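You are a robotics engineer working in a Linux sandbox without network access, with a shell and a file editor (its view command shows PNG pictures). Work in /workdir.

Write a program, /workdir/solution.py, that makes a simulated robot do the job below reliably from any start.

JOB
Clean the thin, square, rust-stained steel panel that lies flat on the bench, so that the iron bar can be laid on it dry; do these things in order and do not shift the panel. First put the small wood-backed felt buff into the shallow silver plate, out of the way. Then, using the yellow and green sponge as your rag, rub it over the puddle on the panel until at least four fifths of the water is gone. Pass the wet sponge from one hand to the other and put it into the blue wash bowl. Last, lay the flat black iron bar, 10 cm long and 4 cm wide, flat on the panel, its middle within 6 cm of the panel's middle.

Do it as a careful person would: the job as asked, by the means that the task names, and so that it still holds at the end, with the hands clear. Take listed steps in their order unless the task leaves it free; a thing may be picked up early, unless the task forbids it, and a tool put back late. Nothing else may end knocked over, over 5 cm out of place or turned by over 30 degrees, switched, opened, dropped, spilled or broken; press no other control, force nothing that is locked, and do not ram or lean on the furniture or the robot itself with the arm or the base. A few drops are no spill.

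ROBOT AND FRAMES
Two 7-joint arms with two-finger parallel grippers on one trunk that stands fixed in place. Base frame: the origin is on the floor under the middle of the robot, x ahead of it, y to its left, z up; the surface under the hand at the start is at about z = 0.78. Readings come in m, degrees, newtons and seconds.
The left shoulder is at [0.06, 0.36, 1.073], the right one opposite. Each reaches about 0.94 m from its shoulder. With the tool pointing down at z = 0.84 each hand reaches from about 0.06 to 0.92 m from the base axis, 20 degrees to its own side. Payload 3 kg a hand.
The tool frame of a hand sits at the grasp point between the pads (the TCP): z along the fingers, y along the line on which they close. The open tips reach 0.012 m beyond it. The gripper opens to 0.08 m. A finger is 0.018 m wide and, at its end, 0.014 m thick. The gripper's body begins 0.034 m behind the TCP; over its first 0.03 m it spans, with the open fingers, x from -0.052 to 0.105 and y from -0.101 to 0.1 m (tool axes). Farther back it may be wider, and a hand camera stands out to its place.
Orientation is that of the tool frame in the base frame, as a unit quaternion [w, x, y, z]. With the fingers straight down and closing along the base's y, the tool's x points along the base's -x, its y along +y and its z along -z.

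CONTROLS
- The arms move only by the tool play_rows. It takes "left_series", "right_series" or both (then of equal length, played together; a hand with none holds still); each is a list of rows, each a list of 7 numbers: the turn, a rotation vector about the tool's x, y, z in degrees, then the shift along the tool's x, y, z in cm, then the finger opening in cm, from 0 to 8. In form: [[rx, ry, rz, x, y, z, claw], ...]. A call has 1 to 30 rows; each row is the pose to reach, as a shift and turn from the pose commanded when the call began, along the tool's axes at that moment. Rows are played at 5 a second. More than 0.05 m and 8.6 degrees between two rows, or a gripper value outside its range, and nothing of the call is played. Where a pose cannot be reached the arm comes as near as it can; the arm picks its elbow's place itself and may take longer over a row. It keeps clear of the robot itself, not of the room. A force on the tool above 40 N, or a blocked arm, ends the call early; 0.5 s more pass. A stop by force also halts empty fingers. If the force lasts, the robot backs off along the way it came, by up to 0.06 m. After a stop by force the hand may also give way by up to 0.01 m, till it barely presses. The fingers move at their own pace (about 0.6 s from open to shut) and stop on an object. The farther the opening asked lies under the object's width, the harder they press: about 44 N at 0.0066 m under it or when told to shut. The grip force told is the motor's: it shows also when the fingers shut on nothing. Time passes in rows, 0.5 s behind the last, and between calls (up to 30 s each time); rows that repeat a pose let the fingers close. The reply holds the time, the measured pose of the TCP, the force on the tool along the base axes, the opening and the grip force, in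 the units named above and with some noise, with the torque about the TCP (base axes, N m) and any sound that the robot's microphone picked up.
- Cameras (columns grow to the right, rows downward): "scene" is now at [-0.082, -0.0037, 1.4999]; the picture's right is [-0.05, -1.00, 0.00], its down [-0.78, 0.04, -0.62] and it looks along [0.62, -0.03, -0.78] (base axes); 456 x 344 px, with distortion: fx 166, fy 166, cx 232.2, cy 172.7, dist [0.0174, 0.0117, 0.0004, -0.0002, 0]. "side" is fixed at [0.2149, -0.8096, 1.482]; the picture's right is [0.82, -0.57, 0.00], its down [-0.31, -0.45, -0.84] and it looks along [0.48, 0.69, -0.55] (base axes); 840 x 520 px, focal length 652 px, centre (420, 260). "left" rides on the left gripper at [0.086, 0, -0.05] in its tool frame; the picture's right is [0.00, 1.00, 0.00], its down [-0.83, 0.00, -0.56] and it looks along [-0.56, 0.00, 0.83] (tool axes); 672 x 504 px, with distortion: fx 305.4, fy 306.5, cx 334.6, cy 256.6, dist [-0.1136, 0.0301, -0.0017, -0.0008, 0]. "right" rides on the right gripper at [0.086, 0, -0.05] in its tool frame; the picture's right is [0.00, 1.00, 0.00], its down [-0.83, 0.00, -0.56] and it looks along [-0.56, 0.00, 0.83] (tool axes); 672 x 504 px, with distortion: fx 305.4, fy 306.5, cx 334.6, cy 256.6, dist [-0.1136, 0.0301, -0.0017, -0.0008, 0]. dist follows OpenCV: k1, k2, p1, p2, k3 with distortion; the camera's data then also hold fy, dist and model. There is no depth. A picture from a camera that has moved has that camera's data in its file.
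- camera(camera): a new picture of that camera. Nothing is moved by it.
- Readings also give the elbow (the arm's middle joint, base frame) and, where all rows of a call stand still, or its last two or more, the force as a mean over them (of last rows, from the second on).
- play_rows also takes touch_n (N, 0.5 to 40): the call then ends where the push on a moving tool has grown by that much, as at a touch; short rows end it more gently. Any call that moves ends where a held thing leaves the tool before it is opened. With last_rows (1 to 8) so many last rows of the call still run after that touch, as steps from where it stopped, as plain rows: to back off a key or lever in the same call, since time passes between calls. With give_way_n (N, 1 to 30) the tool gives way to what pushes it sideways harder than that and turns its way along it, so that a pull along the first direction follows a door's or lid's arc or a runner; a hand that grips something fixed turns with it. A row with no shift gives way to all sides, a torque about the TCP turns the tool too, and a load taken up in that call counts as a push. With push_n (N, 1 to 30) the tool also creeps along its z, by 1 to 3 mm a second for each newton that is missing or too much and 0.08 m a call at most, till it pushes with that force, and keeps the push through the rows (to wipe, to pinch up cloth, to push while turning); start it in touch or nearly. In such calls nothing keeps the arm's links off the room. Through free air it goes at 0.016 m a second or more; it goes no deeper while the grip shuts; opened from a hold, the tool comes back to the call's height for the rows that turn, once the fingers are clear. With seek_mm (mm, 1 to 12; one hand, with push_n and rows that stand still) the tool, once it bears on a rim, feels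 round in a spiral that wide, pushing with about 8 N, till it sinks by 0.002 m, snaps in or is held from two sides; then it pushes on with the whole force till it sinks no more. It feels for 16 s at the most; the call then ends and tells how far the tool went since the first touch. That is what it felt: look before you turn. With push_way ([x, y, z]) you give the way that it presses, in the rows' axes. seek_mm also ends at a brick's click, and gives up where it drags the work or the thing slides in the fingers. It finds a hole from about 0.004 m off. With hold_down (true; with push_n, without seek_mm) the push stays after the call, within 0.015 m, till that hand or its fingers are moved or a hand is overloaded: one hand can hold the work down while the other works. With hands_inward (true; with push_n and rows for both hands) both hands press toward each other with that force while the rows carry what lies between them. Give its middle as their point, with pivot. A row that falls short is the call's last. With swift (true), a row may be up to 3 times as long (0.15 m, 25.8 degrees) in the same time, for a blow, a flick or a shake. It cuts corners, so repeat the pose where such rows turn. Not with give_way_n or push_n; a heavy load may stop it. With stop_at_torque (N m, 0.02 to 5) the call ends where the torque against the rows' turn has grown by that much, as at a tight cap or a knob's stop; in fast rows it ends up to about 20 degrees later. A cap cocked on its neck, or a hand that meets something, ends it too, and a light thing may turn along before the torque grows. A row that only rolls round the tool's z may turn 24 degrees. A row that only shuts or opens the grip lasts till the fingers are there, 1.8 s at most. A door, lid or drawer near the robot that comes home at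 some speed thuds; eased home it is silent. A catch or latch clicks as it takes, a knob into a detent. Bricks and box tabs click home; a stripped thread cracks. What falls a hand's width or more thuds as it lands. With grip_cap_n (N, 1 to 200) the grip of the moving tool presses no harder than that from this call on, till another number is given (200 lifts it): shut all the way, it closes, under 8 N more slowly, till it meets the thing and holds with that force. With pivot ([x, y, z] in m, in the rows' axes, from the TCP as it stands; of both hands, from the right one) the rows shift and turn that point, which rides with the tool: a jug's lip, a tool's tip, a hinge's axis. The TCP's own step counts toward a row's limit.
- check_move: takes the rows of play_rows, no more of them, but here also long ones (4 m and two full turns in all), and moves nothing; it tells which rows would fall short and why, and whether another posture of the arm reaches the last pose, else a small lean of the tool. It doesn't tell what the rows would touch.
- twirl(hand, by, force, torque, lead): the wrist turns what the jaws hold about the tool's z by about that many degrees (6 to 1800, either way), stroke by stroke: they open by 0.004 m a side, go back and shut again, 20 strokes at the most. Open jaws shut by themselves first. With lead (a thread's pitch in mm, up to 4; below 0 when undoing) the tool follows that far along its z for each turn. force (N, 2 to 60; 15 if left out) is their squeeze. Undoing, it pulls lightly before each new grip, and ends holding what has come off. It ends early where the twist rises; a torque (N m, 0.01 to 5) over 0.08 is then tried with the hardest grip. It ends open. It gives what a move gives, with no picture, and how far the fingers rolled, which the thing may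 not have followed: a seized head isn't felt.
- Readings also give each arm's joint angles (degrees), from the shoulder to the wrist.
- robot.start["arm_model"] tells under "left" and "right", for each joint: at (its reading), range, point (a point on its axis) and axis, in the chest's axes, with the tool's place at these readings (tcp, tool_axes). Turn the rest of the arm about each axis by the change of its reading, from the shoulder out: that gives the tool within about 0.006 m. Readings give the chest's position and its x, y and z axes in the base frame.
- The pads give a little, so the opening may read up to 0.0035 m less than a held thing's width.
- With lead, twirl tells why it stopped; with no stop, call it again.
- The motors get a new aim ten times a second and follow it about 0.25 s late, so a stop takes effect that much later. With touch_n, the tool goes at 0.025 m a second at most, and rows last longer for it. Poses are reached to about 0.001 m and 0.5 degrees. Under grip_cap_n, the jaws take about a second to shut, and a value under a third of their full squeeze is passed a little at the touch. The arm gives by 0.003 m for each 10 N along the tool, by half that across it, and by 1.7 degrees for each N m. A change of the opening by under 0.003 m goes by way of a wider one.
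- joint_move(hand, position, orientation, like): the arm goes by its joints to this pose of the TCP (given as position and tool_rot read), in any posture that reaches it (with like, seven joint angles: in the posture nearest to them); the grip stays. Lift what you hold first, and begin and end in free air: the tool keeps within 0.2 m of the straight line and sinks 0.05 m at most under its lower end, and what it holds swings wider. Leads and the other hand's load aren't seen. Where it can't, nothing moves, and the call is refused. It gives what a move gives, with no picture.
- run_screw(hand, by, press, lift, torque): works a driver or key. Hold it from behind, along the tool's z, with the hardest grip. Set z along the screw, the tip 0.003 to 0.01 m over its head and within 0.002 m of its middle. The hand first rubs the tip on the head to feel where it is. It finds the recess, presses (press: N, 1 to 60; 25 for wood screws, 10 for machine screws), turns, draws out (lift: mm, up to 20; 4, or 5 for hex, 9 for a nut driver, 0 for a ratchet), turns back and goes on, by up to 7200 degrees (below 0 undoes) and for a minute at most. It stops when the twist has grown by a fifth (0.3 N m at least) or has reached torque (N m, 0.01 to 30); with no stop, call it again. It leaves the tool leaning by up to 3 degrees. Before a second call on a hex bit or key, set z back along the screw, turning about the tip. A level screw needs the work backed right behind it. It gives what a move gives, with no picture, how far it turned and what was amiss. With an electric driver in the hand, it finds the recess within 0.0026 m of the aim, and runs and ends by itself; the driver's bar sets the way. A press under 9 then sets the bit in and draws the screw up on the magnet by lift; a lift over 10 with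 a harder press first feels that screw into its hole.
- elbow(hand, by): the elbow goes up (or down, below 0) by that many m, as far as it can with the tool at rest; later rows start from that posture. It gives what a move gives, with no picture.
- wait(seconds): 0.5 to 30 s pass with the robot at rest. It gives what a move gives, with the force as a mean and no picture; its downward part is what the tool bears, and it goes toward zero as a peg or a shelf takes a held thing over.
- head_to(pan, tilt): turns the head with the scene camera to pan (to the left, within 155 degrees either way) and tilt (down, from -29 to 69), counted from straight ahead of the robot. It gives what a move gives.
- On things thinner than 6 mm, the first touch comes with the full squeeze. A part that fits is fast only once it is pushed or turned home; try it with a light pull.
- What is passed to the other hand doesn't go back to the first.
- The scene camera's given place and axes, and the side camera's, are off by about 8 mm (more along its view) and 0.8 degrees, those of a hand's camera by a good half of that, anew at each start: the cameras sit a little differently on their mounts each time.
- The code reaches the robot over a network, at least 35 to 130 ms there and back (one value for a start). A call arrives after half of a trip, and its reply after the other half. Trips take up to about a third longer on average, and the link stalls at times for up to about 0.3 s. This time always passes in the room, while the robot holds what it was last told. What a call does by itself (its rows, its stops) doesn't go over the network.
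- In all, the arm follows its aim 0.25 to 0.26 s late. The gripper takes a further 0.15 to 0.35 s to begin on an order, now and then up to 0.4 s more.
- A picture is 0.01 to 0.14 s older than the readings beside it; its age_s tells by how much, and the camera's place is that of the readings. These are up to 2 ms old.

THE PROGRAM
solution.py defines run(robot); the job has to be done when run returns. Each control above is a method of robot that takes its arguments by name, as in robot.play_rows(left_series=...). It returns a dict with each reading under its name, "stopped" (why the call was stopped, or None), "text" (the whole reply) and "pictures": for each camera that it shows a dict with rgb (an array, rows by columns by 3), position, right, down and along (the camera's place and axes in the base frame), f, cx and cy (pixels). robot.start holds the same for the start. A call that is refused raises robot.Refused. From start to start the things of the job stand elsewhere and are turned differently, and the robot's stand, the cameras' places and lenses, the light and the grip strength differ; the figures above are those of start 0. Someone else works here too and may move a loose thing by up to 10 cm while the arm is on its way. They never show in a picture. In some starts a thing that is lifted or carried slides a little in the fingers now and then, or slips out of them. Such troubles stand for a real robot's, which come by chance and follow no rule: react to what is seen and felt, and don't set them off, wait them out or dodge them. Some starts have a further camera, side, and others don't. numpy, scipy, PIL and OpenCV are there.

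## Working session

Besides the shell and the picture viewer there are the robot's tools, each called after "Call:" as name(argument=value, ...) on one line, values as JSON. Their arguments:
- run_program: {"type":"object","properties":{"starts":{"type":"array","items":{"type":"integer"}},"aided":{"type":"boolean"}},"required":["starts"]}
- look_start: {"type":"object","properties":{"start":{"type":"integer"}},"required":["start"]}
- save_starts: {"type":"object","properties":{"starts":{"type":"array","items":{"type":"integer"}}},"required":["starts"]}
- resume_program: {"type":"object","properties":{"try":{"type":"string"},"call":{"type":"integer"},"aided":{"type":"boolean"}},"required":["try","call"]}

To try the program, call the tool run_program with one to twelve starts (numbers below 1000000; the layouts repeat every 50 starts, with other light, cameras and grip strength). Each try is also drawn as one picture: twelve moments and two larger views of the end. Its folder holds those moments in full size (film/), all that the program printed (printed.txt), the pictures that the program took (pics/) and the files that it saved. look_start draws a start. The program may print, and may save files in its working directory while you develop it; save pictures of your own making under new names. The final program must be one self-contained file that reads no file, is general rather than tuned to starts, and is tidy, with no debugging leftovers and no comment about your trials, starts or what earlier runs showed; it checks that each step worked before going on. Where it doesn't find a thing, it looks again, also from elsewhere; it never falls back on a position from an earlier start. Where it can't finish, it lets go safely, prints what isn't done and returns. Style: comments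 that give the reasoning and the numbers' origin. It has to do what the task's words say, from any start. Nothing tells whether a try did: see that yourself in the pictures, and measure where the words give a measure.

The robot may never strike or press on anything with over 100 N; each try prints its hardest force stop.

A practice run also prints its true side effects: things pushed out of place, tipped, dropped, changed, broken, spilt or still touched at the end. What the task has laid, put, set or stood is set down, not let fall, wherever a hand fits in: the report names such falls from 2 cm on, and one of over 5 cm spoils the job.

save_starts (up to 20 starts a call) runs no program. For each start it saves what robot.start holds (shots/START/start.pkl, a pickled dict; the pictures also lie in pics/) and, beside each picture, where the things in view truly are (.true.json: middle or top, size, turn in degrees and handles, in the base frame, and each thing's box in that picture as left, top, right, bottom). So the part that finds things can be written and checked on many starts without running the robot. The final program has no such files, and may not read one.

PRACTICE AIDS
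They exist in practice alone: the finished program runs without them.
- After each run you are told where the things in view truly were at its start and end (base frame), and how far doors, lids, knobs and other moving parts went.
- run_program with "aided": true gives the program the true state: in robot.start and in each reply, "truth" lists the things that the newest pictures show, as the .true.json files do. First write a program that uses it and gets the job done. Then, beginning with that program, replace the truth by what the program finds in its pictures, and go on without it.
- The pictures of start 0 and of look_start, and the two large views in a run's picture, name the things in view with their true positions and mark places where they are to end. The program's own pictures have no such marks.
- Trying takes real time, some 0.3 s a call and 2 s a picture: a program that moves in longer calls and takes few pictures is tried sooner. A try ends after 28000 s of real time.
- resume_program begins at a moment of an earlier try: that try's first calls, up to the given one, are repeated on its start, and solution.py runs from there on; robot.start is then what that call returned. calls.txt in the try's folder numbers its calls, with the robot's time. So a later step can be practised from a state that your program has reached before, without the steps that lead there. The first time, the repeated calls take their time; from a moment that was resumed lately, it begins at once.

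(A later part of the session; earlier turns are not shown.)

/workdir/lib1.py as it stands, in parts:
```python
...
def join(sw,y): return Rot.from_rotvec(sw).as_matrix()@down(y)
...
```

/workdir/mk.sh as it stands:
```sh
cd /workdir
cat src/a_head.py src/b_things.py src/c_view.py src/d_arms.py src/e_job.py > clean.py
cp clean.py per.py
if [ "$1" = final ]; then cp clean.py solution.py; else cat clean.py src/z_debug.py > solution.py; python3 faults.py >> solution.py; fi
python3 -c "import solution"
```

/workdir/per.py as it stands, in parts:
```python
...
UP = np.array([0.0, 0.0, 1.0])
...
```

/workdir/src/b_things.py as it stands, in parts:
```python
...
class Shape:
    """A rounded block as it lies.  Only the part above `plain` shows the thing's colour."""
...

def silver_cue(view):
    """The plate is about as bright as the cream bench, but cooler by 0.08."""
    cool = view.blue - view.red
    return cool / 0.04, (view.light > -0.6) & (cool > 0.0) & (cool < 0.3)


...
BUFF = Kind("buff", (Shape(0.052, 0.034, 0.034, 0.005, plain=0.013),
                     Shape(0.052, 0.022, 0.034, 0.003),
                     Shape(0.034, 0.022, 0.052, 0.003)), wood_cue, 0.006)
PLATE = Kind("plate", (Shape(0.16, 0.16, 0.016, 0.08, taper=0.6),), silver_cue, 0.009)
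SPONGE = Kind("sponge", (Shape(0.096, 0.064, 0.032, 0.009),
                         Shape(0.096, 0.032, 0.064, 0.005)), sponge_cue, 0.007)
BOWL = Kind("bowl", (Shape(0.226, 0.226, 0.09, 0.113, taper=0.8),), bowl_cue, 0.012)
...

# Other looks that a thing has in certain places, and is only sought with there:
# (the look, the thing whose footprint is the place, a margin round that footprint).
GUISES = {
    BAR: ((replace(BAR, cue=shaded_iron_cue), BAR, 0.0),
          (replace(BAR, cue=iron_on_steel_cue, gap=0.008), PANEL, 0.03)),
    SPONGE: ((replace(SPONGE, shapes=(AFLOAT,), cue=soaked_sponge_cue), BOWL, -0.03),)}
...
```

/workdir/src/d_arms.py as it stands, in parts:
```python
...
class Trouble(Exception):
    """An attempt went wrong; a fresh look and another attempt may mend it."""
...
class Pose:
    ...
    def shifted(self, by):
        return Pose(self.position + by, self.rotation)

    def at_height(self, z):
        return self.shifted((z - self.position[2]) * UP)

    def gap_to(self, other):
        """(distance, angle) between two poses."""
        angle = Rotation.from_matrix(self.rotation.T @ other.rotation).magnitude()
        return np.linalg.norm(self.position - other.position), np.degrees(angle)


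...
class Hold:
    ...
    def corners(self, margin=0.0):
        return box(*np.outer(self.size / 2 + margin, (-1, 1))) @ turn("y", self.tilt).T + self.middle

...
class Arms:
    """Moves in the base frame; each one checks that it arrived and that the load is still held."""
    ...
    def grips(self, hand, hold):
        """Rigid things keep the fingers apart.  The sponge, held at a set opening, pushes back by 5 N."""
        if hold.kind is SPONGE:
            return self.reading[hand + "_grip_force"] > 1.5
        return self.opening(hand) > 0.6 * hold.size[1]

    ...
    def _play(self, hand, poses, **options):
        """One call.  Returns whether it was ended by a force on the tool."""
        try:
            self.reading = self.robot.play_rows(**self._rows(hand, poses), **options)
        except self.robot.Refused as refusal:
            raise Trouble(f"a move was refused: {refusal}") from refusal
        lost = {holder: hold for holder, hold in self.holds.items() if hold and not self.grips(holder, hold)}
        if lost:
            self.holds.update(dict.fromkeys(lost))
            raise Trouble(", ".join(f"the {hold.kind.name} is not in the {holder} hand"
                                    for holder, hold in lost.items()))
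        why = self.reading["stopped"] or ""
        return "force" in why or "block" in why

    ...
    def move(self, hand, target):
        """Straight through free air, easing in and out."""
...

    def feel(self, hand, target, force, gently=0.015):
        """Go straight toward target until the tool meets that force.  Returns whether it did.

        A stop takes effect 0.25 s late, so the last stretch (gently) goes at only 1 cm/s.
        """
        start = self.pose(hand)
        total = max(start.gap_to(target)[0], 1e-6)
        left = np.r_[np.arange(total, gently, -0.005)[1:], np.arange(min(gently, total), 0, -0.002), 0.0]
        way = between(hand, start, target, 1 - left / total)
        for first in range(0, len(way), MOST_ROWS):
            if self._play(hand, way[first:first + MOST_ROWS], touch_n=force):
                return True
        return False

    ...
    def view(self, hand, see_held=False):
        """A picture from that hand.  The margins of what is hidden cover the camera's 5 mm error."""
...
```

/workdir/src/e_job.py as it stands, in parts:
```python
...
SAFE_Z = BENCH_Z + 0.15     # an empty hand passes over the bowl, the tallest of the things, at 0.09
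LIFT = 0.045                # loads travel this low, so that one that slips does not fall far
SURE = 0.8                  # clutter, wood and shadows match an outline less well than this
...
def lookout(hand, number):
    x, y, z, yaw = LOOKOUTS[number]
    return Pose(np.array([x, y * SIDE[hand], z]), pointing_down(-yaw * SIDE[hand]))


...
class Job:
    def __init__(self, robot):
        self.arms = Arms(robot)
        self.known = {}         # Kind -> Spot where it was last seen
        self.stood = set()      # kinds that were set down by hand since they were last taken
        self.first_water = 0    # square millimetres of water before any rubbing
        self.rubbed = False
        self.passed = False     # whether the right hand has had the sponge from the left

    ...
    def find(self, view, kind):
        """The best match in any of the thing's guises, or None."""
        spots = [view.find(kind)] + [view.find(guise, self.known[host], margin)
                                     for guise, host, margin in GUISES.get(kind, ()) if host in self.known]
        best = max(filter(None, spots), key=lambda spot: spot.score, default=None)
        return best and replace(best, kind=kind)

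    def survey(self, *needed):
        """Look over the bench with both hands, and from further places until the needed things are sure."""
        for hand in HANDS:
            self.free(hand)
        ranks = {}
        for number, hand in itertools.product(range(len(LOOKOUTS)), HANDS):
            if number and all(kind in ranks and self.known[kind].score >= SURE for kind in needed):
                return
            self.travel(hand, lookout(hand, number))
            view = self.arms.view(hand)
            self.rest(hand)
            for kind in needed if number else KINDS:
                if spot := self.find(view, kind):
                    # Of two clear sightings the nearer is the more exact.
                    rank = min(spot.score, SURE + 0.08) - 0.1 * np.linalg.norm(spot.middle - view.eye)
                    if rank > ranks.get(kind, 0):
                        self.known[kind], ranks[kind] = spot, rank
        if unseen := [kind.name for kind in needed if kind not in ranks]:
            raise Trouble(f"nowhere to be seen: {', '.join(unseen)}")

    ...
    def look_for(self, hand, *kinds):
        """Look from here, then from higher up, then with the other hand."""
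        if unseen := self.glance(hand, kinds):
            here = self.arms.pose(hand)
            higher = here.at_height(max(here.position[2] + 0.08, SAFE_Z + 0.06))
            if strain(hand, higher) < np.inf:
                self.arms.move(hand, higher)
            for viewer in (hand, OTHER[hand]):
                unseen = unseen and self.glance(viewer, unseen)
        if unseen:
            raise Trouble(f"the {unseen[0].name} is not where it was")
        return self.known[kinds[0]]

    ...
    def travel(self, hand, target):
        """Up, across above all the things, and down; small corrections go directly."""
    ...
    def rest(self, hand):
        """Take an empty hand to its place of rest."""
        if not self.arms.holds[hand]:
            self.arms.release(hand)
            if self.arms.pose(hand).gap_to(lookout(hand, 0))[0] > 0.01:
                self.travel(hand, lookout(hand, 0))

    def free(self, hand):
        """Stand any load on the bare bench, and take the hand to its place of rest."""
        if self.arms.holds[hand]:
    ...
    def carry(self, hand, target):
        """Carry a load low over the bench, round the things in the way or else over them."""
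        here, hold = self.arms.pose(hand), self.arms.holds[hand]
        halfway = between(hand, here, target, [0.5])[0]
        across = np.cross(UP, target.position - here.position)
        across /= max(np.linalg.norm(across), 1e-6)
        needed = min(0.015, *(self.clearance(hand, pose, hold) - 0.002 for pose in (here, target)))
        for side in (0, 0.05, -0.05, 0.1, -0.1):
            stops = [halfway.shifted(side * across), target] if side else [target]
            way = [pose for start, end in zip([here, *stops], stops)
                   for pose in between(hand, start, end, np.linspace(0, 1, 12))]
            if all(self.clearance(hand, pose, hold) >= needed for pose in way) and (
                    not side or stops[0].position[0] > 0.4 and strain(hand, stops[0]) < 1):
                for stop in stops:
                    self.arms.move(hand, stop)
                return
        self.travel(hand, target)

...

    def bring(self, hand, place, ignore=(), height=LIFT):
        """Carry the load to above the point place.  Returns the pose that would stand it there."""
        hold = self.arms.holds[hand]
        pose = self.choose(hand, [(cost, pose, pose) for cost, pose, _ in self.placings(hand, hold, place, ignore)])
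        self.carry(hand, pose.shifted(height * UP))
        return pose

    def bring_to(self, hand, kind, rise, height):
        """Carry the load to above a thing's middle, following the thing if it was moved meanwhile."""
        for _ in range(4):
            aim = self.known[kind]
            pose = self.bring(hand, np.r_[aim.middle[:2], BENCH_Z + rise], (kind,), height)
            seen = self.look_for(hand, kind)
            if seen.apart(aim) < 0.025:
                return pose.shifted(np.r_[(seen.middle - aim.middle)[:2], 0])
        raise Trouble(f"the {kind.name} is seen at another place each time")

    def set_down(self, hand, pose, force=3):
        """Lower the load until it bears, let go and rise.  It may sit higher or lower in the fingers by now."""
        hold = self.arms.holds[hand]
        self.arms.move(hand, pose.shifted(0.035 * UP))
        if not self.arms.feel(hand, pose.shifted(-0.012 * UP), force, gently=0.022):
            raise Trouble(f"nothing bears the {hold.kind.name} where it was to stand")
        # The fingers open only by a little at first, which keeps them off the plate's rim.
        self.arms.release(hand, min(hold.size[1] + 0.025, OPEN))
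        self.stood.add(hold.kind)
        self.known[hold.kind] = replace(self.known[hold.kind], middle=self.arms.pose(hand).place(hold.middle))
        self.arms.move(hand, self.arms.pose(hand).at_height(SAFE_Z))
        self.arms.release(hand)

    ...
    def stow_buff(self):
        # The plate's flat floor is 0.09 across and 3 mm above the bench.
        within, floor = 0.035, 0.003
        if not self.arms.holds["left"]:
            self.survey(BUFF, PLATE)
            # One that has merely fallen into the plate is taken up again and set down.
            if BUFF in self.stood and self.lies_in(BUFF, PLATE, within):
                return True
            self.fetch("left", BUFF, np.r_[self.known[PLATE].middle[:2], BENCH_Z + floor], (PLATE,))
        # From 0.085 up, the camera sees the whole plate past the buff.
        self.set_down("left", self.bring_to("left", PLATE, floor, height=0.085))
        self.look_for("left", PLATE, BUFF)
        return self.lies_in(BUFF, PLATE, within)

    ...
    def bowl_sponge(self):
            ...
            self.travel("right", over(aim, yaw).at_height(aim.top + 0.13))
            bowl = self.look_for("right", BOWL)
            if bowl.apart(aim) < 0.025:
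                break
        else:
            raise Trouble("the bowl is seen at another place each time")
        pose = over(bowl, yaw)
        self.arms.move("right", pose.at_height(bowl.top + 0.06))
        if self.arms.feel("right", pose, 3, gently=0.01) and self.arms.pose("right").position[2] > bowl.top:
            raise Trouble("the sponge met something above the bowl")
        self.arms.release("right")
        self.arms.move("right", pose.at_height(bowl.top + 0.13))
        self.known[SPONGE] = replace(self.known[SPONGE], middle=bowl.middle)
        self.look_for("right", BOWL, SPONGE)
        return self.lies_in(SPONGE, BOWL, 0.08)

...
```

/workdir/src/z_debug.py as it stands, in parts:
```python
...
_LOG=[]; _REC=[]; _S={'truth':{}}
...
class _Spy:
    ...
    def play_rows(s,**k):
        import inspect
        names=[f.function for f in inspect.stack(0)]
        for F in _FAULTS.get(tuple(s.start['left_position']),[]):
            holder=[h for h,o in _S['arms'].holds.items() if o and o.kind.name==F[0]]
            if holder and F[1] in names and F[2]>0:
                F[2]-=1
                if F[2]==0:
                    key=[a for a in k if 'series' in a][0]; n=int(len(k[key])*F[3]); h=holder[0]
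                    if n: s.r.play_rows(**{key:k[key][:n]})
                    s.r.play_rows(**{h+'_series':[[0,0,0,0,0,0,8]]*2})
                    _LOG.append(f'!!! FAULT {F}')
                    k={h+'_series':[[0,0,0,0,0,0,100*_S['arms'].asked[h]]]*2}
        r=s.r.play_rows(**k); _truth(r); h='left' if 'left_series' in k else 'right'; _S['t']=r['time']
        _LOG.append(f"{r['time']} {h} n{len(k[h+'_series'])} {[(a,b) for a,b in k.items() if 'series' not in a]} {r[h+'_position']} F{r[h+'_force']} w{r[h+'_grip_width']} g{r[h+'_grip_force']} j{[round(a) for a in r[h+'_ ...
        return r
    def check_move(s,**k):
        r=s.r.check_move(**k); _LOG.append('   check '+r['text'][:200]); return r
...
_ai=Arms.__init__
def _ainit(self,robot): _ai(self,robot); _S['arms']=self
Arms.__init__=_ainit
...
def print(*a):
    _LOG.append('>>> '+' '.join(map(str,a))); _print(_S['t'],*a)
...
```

View /tmp/a.png

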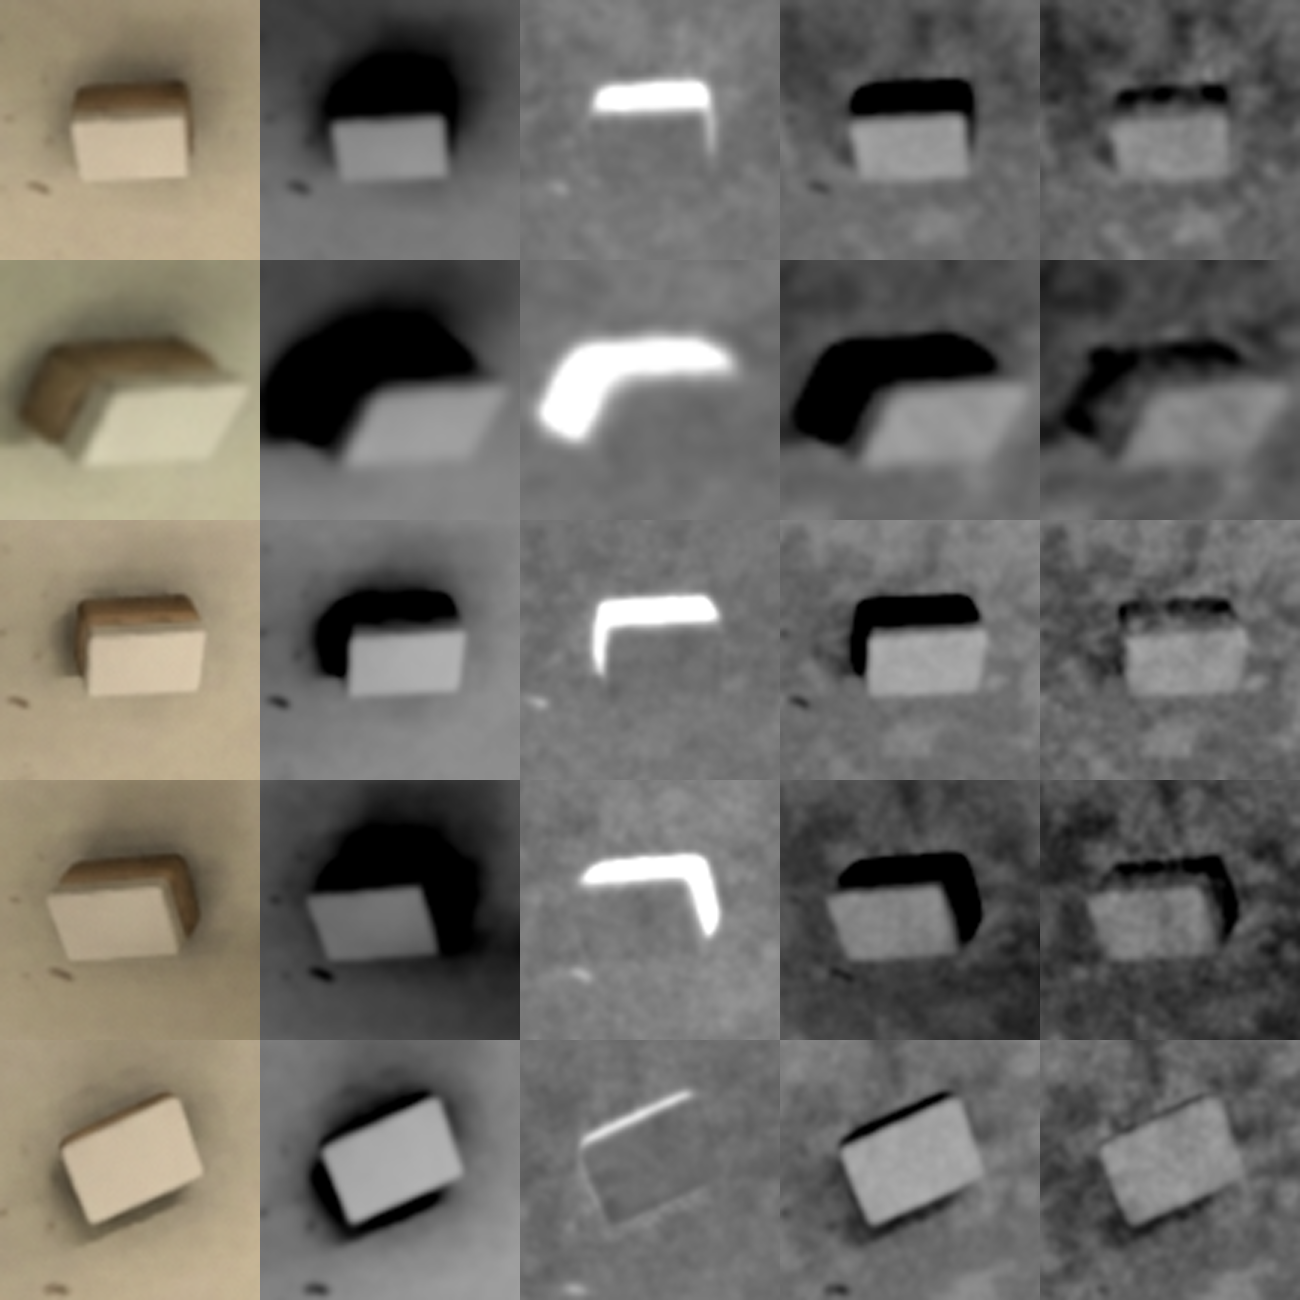

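```bash
cd /workdir && python3 - <<'EOF'
def edit(path,*pairs):
    s=open(path).read()
    for a,b in pairs:
        assert s.count(a)==1,(path,s.count(a),a)
        s=s.replace(a,b)
    open(path,'w').write(s)
edit('src/b_things.py',
('''def silver_cue(view):''','''def felt_cue(view):
    """The felt has the bench's hue, a little cooler, and is brighter than it by 0.15."""
    return view.light / 0.12, (view.light > -0.8) & (abs(view.red + 0.012) < 0.025) & (abs(view.blue - 0.02) < 0.05)


def silver_cue(view):'''),
('''                         Shape(0.096, 0.032, 0.064, 0.005)), sponge_cue''','''                         Shape(0.096, 0.032, 0.064, 0.005),
                         Shape(0.064, 0.032, 0.096, 0.005)), sponge_cue'''),
('''
# Other looks that''','''# Of a buff that has tumbled onto its back, little but the felt's face shows.
UPTURNED = Shape(0.049, 0.031, 0.034, 0.002, plain=0.033)

# Other looks that'''),
('''GUISES = {
''','''GUISES = {
    BUFF: ((replace(BUFF, shapes=(UPTURNED,), cue=felt_cue), BUFF, 0.15),),
'''))
edit('src/d_arms.py',
('''    def __init__(self, robot):
        self.robot = robot
''','''    def __init__(self, robot, known):
        self.robot = robot
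        self.known = known      # a load's entry follows the hand, so one that slips is sought there
'''),
('''        lost = {holder: hold for holder, hold in self.holds.items() if hold and not self.grips(holder, hold)}
        if lost:
            self.holds.update(dict.fromkeys(lost))
            raise Trouble(", ".join(f"the {hold.kind.name} is not in the {holder} hand"
                                    for holder, hold in lost.items()))
''','''        lost = []
        for holder, hold in self.holds.items():
            if hold:
                spot, place = self.known[hold.kind], self.pose(holder).place(hold.middle)
                self.known[hold.kind] = replace(spot, middle=np.r_[place[:2], spot.middle[2]])
                if not self.grips(holder, hold):
                    self.holds[holder] = None
                    lost.append(f"the {hold.kind.name} is not in the {holder} hand")
        if lost:
            raise Trouble(", ".join(lost))
'''),
('''    def feel(self, hand''','''    def straighten(self, hand):
        """The elbow creeps round over many moves, toward its joints' limits.  Bring it back upright."""
        angles = self.reading[hand + "_joint angles"]
        if abs(angles[2]) > 30:
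            upright = [0, angles[1], 0, angles[3], 0, angles[5], 0]
            try:
                self.reading = self.robot.joint_move(hand=hand, position=self.reading[hand + "_position"],
                                                     orientation=self.reading[hand + "_tool_rot"], like=upright)
            except self.robot.Refused as refusal:
                print(f"the {hand} arm keeps its posture: {refusal}")

    def feel(self, hand'''))
edit('src/e_job.py',
('''        self.arms = Arms(robot)
        self.known = {}         # Kind -> Spot where it was last seen
''','''        self.known = {}         # Kind -> Spot where it was last seen or held
        self.arms = Arms(robot, self.known)
'''),
('''        """The best match in any of the thing's guises, or None."""
        spots = [view.find(kind)] + [view.find(guise, self.known[host], margin)
                                     for guise, host, margin in GUISES.get(kind, ()) if host in self.known]
        best = max(filter(None, spots), key=lambda spot: spot.score, default=None)
        return best and replace(best, kind=kind)
''','''        """The thing's best match, or None.  Its other guises are tried unless its usual look is plain."""
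        best = view.find(kind)
        for guise, host, margin in GUISES.get(kind, ()):
            if host in self.known and not (best and best.score > 0.93):
                spot = view.find(guise, self.known[host], margin)
                if spot and (not best or spot.score > best.score):
                    best = replace(spot, kind=kind)
        return best
'''),
('''            if number and all(kind in ranks and self.known[kind].score >= SURE for kind in needed):
                return
            self.travel(hand, lookout(hand, number))
''','''            if number:
                if all(kind in ranks and self.known[kind].score >= SURE for kind in needed):
                    return
                self.travel(hand, lookout(hand, number))
'''),
('''        here = self.arms.pose(hand)
        if np.linalg.norm((here.position - target.position)[:2]) > 0.025 or here.gap_to(target)[1] > 12:
            for pose in (here, target):
                if pose.position[2] < SAFE_Z - 0.01:
                    self.arms.move(hand, pose.at_height(SAFE_Z))
''','''        here, hold = self.arms.pose(hand), self.arms.holds[hand]
        # SAFE_Z allows for 0.03 that hangs under the TCP.
        height = SAFE_Z + (max(hold.corners()[:, 2].max() - 0.03, 0) if hold else 0)
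        if np.linalg.norm((here.position - target.position)[:2]) > 0.025 or here.gap_to(target)[1] > 12:
            for pose in (here, target):
                if pose.position[2] < height - 0.01:
                    self.arms.move(hand, pose.at_height(height))
'''),
('''                self.travel(hand, lookout(hand, 0))

''','''                self.travel(hand, lookout(hand, 0))
                self.arms.straighten(hand)

'''),
('''    def bring(self, hand, place, ignore=(), height=LIFT):''','''    def bring(self, hand, place, ignore=()):'''),
('''pose.shifted(height * UP))''','''pose.shifted(LIFT * UP))'''),
('''def bring_to(self, hand, kind, rise, height):''','''def bring_to(self, hand, kind, rise):'''),
('''(kind,), height)''','''(kind,))'''),
('''        # From 0.085 up, the camera sees the whole plate past the buff.
        self.set_down("left", self.bring_to("left", PLATE, floor, height=0.085))
''','''        self.set_down("left", self.bring_to("left", PLATE, floor))
'''),
('''        self.known[hold.kind] = replace(self.known[hold.kind], middle=self.arms.pose(hand).place(hold.middle))
''',''),
('''        self.known[SPONGE] = replace(self.known[SPONGE], middle=bowl.middle)
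''',''),
('''        if self.arms.feel("right", pose, 3, gently=0.01) and self.arms.pose("right").position[2] > bowl.top:
            raise Trouble("the sponge met something above the bowl")
''','''        self.arms.feel("right", pose, 3, gently=0.01)
        if self.arms.pose("right").place(hold.corners())[:, 2].min() > bowl.top - 0.03:
            raise Trouble("the sponge met something before it was down in the bowl")
'''))
edit('src/z_debug.py',
("def _ainit(self,robot): _ai(self,robot);","def _ainit(self,robot,known): _ai(self,robot,known);"),
("    def check_move(s,**k):","""    def joint_move(s,**k):
        r=s.r.joint_move(**k); h=k['hand']; _LOG.append(f"{r['time']} JOINT {h} {r[h+'_position']} j{[round(a) for a in r[h+'_joint angles']]} {r['stopped']}"); return r
    def check_move(s,**k):"""),
("""j{[round(a) for a in r[h+'_joint angles']]} {r['stopped'] or ''}""","""j{[round(a) for a in r[h+'_joint angles']]} e{np.round(r[h+'_elbow'],2).tolist()} {r['stopped'] or ''}"""))
EOF
sh mk.sh; M=12 python3 ev2.py buff 006_start[25]; M=12 python3 ev2.py sponge 006_start[379] ;  grep -A40 "FAULT \['sponge" runs/006_start7/log.txt | grep -vE "see#.*(panel|bar|buff|plate)" | cut -c1-170
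```

```text
== buff {'ok': 57, 'none': 17, 'FALSE': 5, 'miss': 1}
  d 0-0.16 n3 score min/5%/med 1.00 1.00 1.00 err rms 3.7 max 4 yaw 1.7
  d 0.16-0.3 n4 score min/5%/med 0.99 0.99 1.00 err rms 2.5 max 3 yaw 1.0
  d 0.3-0.7 n39 score min/5%/med 0.88 0.89 0.99 err rms 5.1 max 20 yaw 1.8
  d 0.7-2 n11 score min/5%/med 0.84 0.84 0.93 err rms 21.1 max 32 yaw 1.8
  FALSE 006_start2:17 sc 0.78 d 0.88 e -41 -52 yaw -43 sh9 [0.64 0.29 0.8 ]
  FALSE 006_start2:32 sc 0.71 d 0.46 e -10 -72 yaw -20 sh9 [0.67 0.27 0.8 ]
  FALSE 006_start2:20 sc 0.64 d 0.59 e -17 -65 yaw -22 sh9 [0.67 0.28 0.8 ]
  FALSE 006_start2:15 sc 0.62 d 0.59 e -20 -64 yaw -29 sh9 [0.66 0.28 0.8 ]
  FALSE 006_start2:21 sc 0.62 d 0.59 e -18 -65 yaw -30 sh9 [0.67 0.28 0.8 ]
  miss 006_start2:23 sc 0.00 d 0.58 e 0 0 yaw 0 sh0 [0.68 0.34 0.8 ]
== sponge {'ok': 18, 'none': 49, 'bad': 77, 'FALSE': 2, 'miss': 5}
  d 0-0.16 n4 score min/5%/med 0.99 0.99 0.99 err rms 3.7 max 4 yaw 0.6
  d 0.16-0.3 n4 score min/5%/med 0.99 0.99 0.99 err rms 3.4 max 4 yaw 0.8
  d 0.3-0.7 n10 score min/5%/med 0.82 0.87 0.97 err rms 4.9 max 8 yaw 0.8
  FALSE 006_start9:17 sc 0.62 d 0.20 e 3 110 yaw -1 sh0 [0.46 0.15 0.8 ]
  FALSE 006_start7:13 sc 0.57 d 0.21 e 8 122 yaw 0 sh0 [0.47 0.16 0.8 ]
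  bad 006_start3:92 sc 1.00 d 0.24 e -2 3 yaw -1 sh2 [0.46 0.05 0.83]
  bad 006_start3:57 sc 1.00 d 0.16 e -2 5 yaw 0 sh2 [0.46 0.05 0.83]
  bad 006_start3:58 sc 1.00 d 0.24 e -2 3 yaw -1 sh2 [0.46 0.05 0.83]
  bad 006_start3:91 sc 1.00 d 0.16 e -2 5 yaw 0 sh2 [0.46 0.05 0.83]
  bad 006_start3:40 sc 0.99 d 0.16 e -3 4 yaw -1 sh2 [0.46 0.05 0.83]
  bad 006_start3:41 sc 0.99 d 0.24 e -2 3 yaw 0 sh2 [0.46 0.05 0.83]
  bad 006_start3:53 sc 0.99 d 0.25 e -2 1 yaw -0 sh2 [0.46 0.05 0.83]
  bad 006_start3:38 sc 0.98 d 0.24 e -2 3 yaw -1 sh2 [0.46 0.05 0.83]
  bad 006_start3:50 sc 0.98 d 0.48 e -1 3 yaw -1 sh2 [0.46 0.05 0.83]
  bad 006_start3:73 sc 0.98 d 0.24 e -1 3 yaw 0 sh2 [0.46 0.05 0.83]
  bad 006_start3:56 sc 0.98 d 0.17 e -2 4 yaw 0 sh2 [0.46 0.05 0.83]
  bad 006_start3:67 sc 0.98 d 0.48 e -1 2 yaw 0 sh2 [0.46 0.05 0.83]
  miss 006_start9:22 sc 0.00 d 0.53 e 0 0 yaw 0 sh0 [ 0.67 -0.47  0.81]
  miss 006_start7:21 sc 0.00 d 0.54 e 0 0 yaw 0 sh0 [ 0.61 -0.33  0.82]
  miss 006_start7:25 sc 0.00 d 0.54 e 0 0 yaw 0 sh0 [ 0.61 -0.33  0.82]
  miss 006_start9:26 sc 0.00 d 0.60 e 0 0 yaw 0 sh0 [ 0.67 -0.47  0.81]
  miss 006_start9:20 sc 0.00 d 0.60 e 0 0 yaw 0 sh0 [ 0.67 -0.47  0.81]
!!! FAULT ['sponge', 'bowl_sponge', 0, 0.3]
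145.9 right n2 [] [0.4834, -0.0398, 0.9802] F[0.2, -0.1, -1.0] w0.0417 g0.2 j[27, 3, -2, 139, 90, 53, 24]  
>>> trouble: the sponge is not in the right hand
147.3 right n2 [] [0.4834, -0.0398, 0.9802] F[0.1, -0.1, 0.3] w0.0798 g0.0 j[27, 3, -2, 139, 90, 53, 24]  
149.0 right n6 [] [0.4829, -0.1278, 1.0276] F[0.2, 0.4, 1.3] w0.0798 g0.0 j[20, -8, -8, 144, 77, 61, 29]  
153.8 right n21 [] [0.3782, -0.2996, 1.2005] F[-0.3, 0.3, 0.4] w0.0798 g0.0 j[10, -43, 0, 138, 0, 85, 11]  
154.9 left n3 [] [0.3796, 0.299, 1.2001] F[-0.5, 0.6, 0.2] w0.0797 g0.0 j[8, -42, 2, 138, 1, 85, 10]  
   see#14 left sponge [ 0.581 -0.025  0.812] yaw 3 sc 0.94 sh1 sponge d 0.62 ERR [-12.   4.]
159.6 right n3 [] [0.3807, -0.3006, 1.1995] F[1.0, -0.2, 0.5] w0.0798 g0.1 j[10, -42, 0, 138, 0, 84, 10]  
   see#15 right bowl [ 0.594 -0.322  0.825] yaw 0 sc 0.97 sh0 bowl d 0.52 ERR [-17.  10.]
   see#15 right sponge [ 0.578 -0.027  0.812] yaw 179 sc 0.97 sh1 sponge d 0.59 ERR [-15.   2.]
   check every row is in reach
168.2 right n17 [] [0.5863, -0.025, 0.9325] F[1.1, 0.3, -0.2] w0.0798 g0.0 j[19, 23, 14, 110, -7, 48, 38]  
   see#16 right sponge [ 0.582 -0.025  0.812] yaw 2 sc 0.98 sh1 sponge d 0.19 ERR [-11.   4.]
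170.8 right n4 [] [0.5895, -0.0245, 0.8811] F[0.4, -0.9, -0.4] w0.0798 g0.1 j[20, 28, 13, 110, -9, 43, 36]  
   see#17 right sponge [ 0.582 -0.026  0.812] yaw 181 sc 0.97 sh1 sponge d 0.14 ERR [-11.   3.]
173.1 right n3 [] [0.5894, -0.0258, 0.8673] F[0.8, 0.9, -0.7] w0.0798 g0.1 j[20, 29, 13, 110, -9, 41, 37]  
175.7 right n10 [('touch_n', 3)] [0.5898, -0.027, 0.8355] F[0.2, 0.0, -0.3] w0.0798 g0.2 j[21, 33, 12, 110, -10, 38, 38]  
177.9 right n3 [] [0.5899, -0.027, 0.8354] F[-0.6, 0.1, -0.8] w0.023 g5.3 j[21, 33, 12, 110, -10, 38, 38] stopped in row 3 (right hand): the held thing left the tool; the
179.5 right n5 [] [0.5907, -0.027, 0.8811] F[-0.4, -0.2, 1.0] w0.0226 g5.2 j[20, 28, 13, 110, -9, 43, 37]  
   check every row is in reach
181.1 right n5 [] [0.5893, -0.0261, 0.9292] F[-0.5, -0.7, 0.0] w0.0226 g4.9 j[19, 23, 14, 110, -7, 48, 36]  
185.1 right n17 [] [0.6022, -0.321, 0.9999] F[0.3, -0.2, -1.4] w0.0226 g5.0 j[-1, 4, 5, 125, 0, 51, -10]  
   see#18 right bowl [ 0.602 -0.329  0.825] yaw 0 sc 0.75 sh0 bowl d 0.24 ERR [-9.  3.]
187.0 right n6 [] [0.6095, -0.3284, 0.9306] F[-0.5, -0.3, -0.1] w0.0226 g5.4 j[-2, 11, 5, 126, -1, 42, -11]  
191.7 right n21 [('touch_n', 3)] [0.6094, -0.3262, 0.84] F[-1.6, 0.2, 0.3] w0.0226 g5.1 j[-1, 22, 4, 127, -3, 31, -10]  
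193.5 right n2 [] [0.6091, -0.3263, 0.84] F[0.5, -0.1, 0.1] w0.0797 g0.1 j[-1, 22, 4, 127, -3, 31, -10]  
195.6 right n8 [] [0.6079, -0.327, 1.0013] F[0.7, -0.8, 0.5] w0.0797 g0.0 j[-1, 5, 5, 124, -1, 52, -11]  
   see#19 right bowl [ 0.599 -0.331  0.825] yaw 0 sc 0.90 sh0 bowl d 0.24 ERR [-12.   1.]
```

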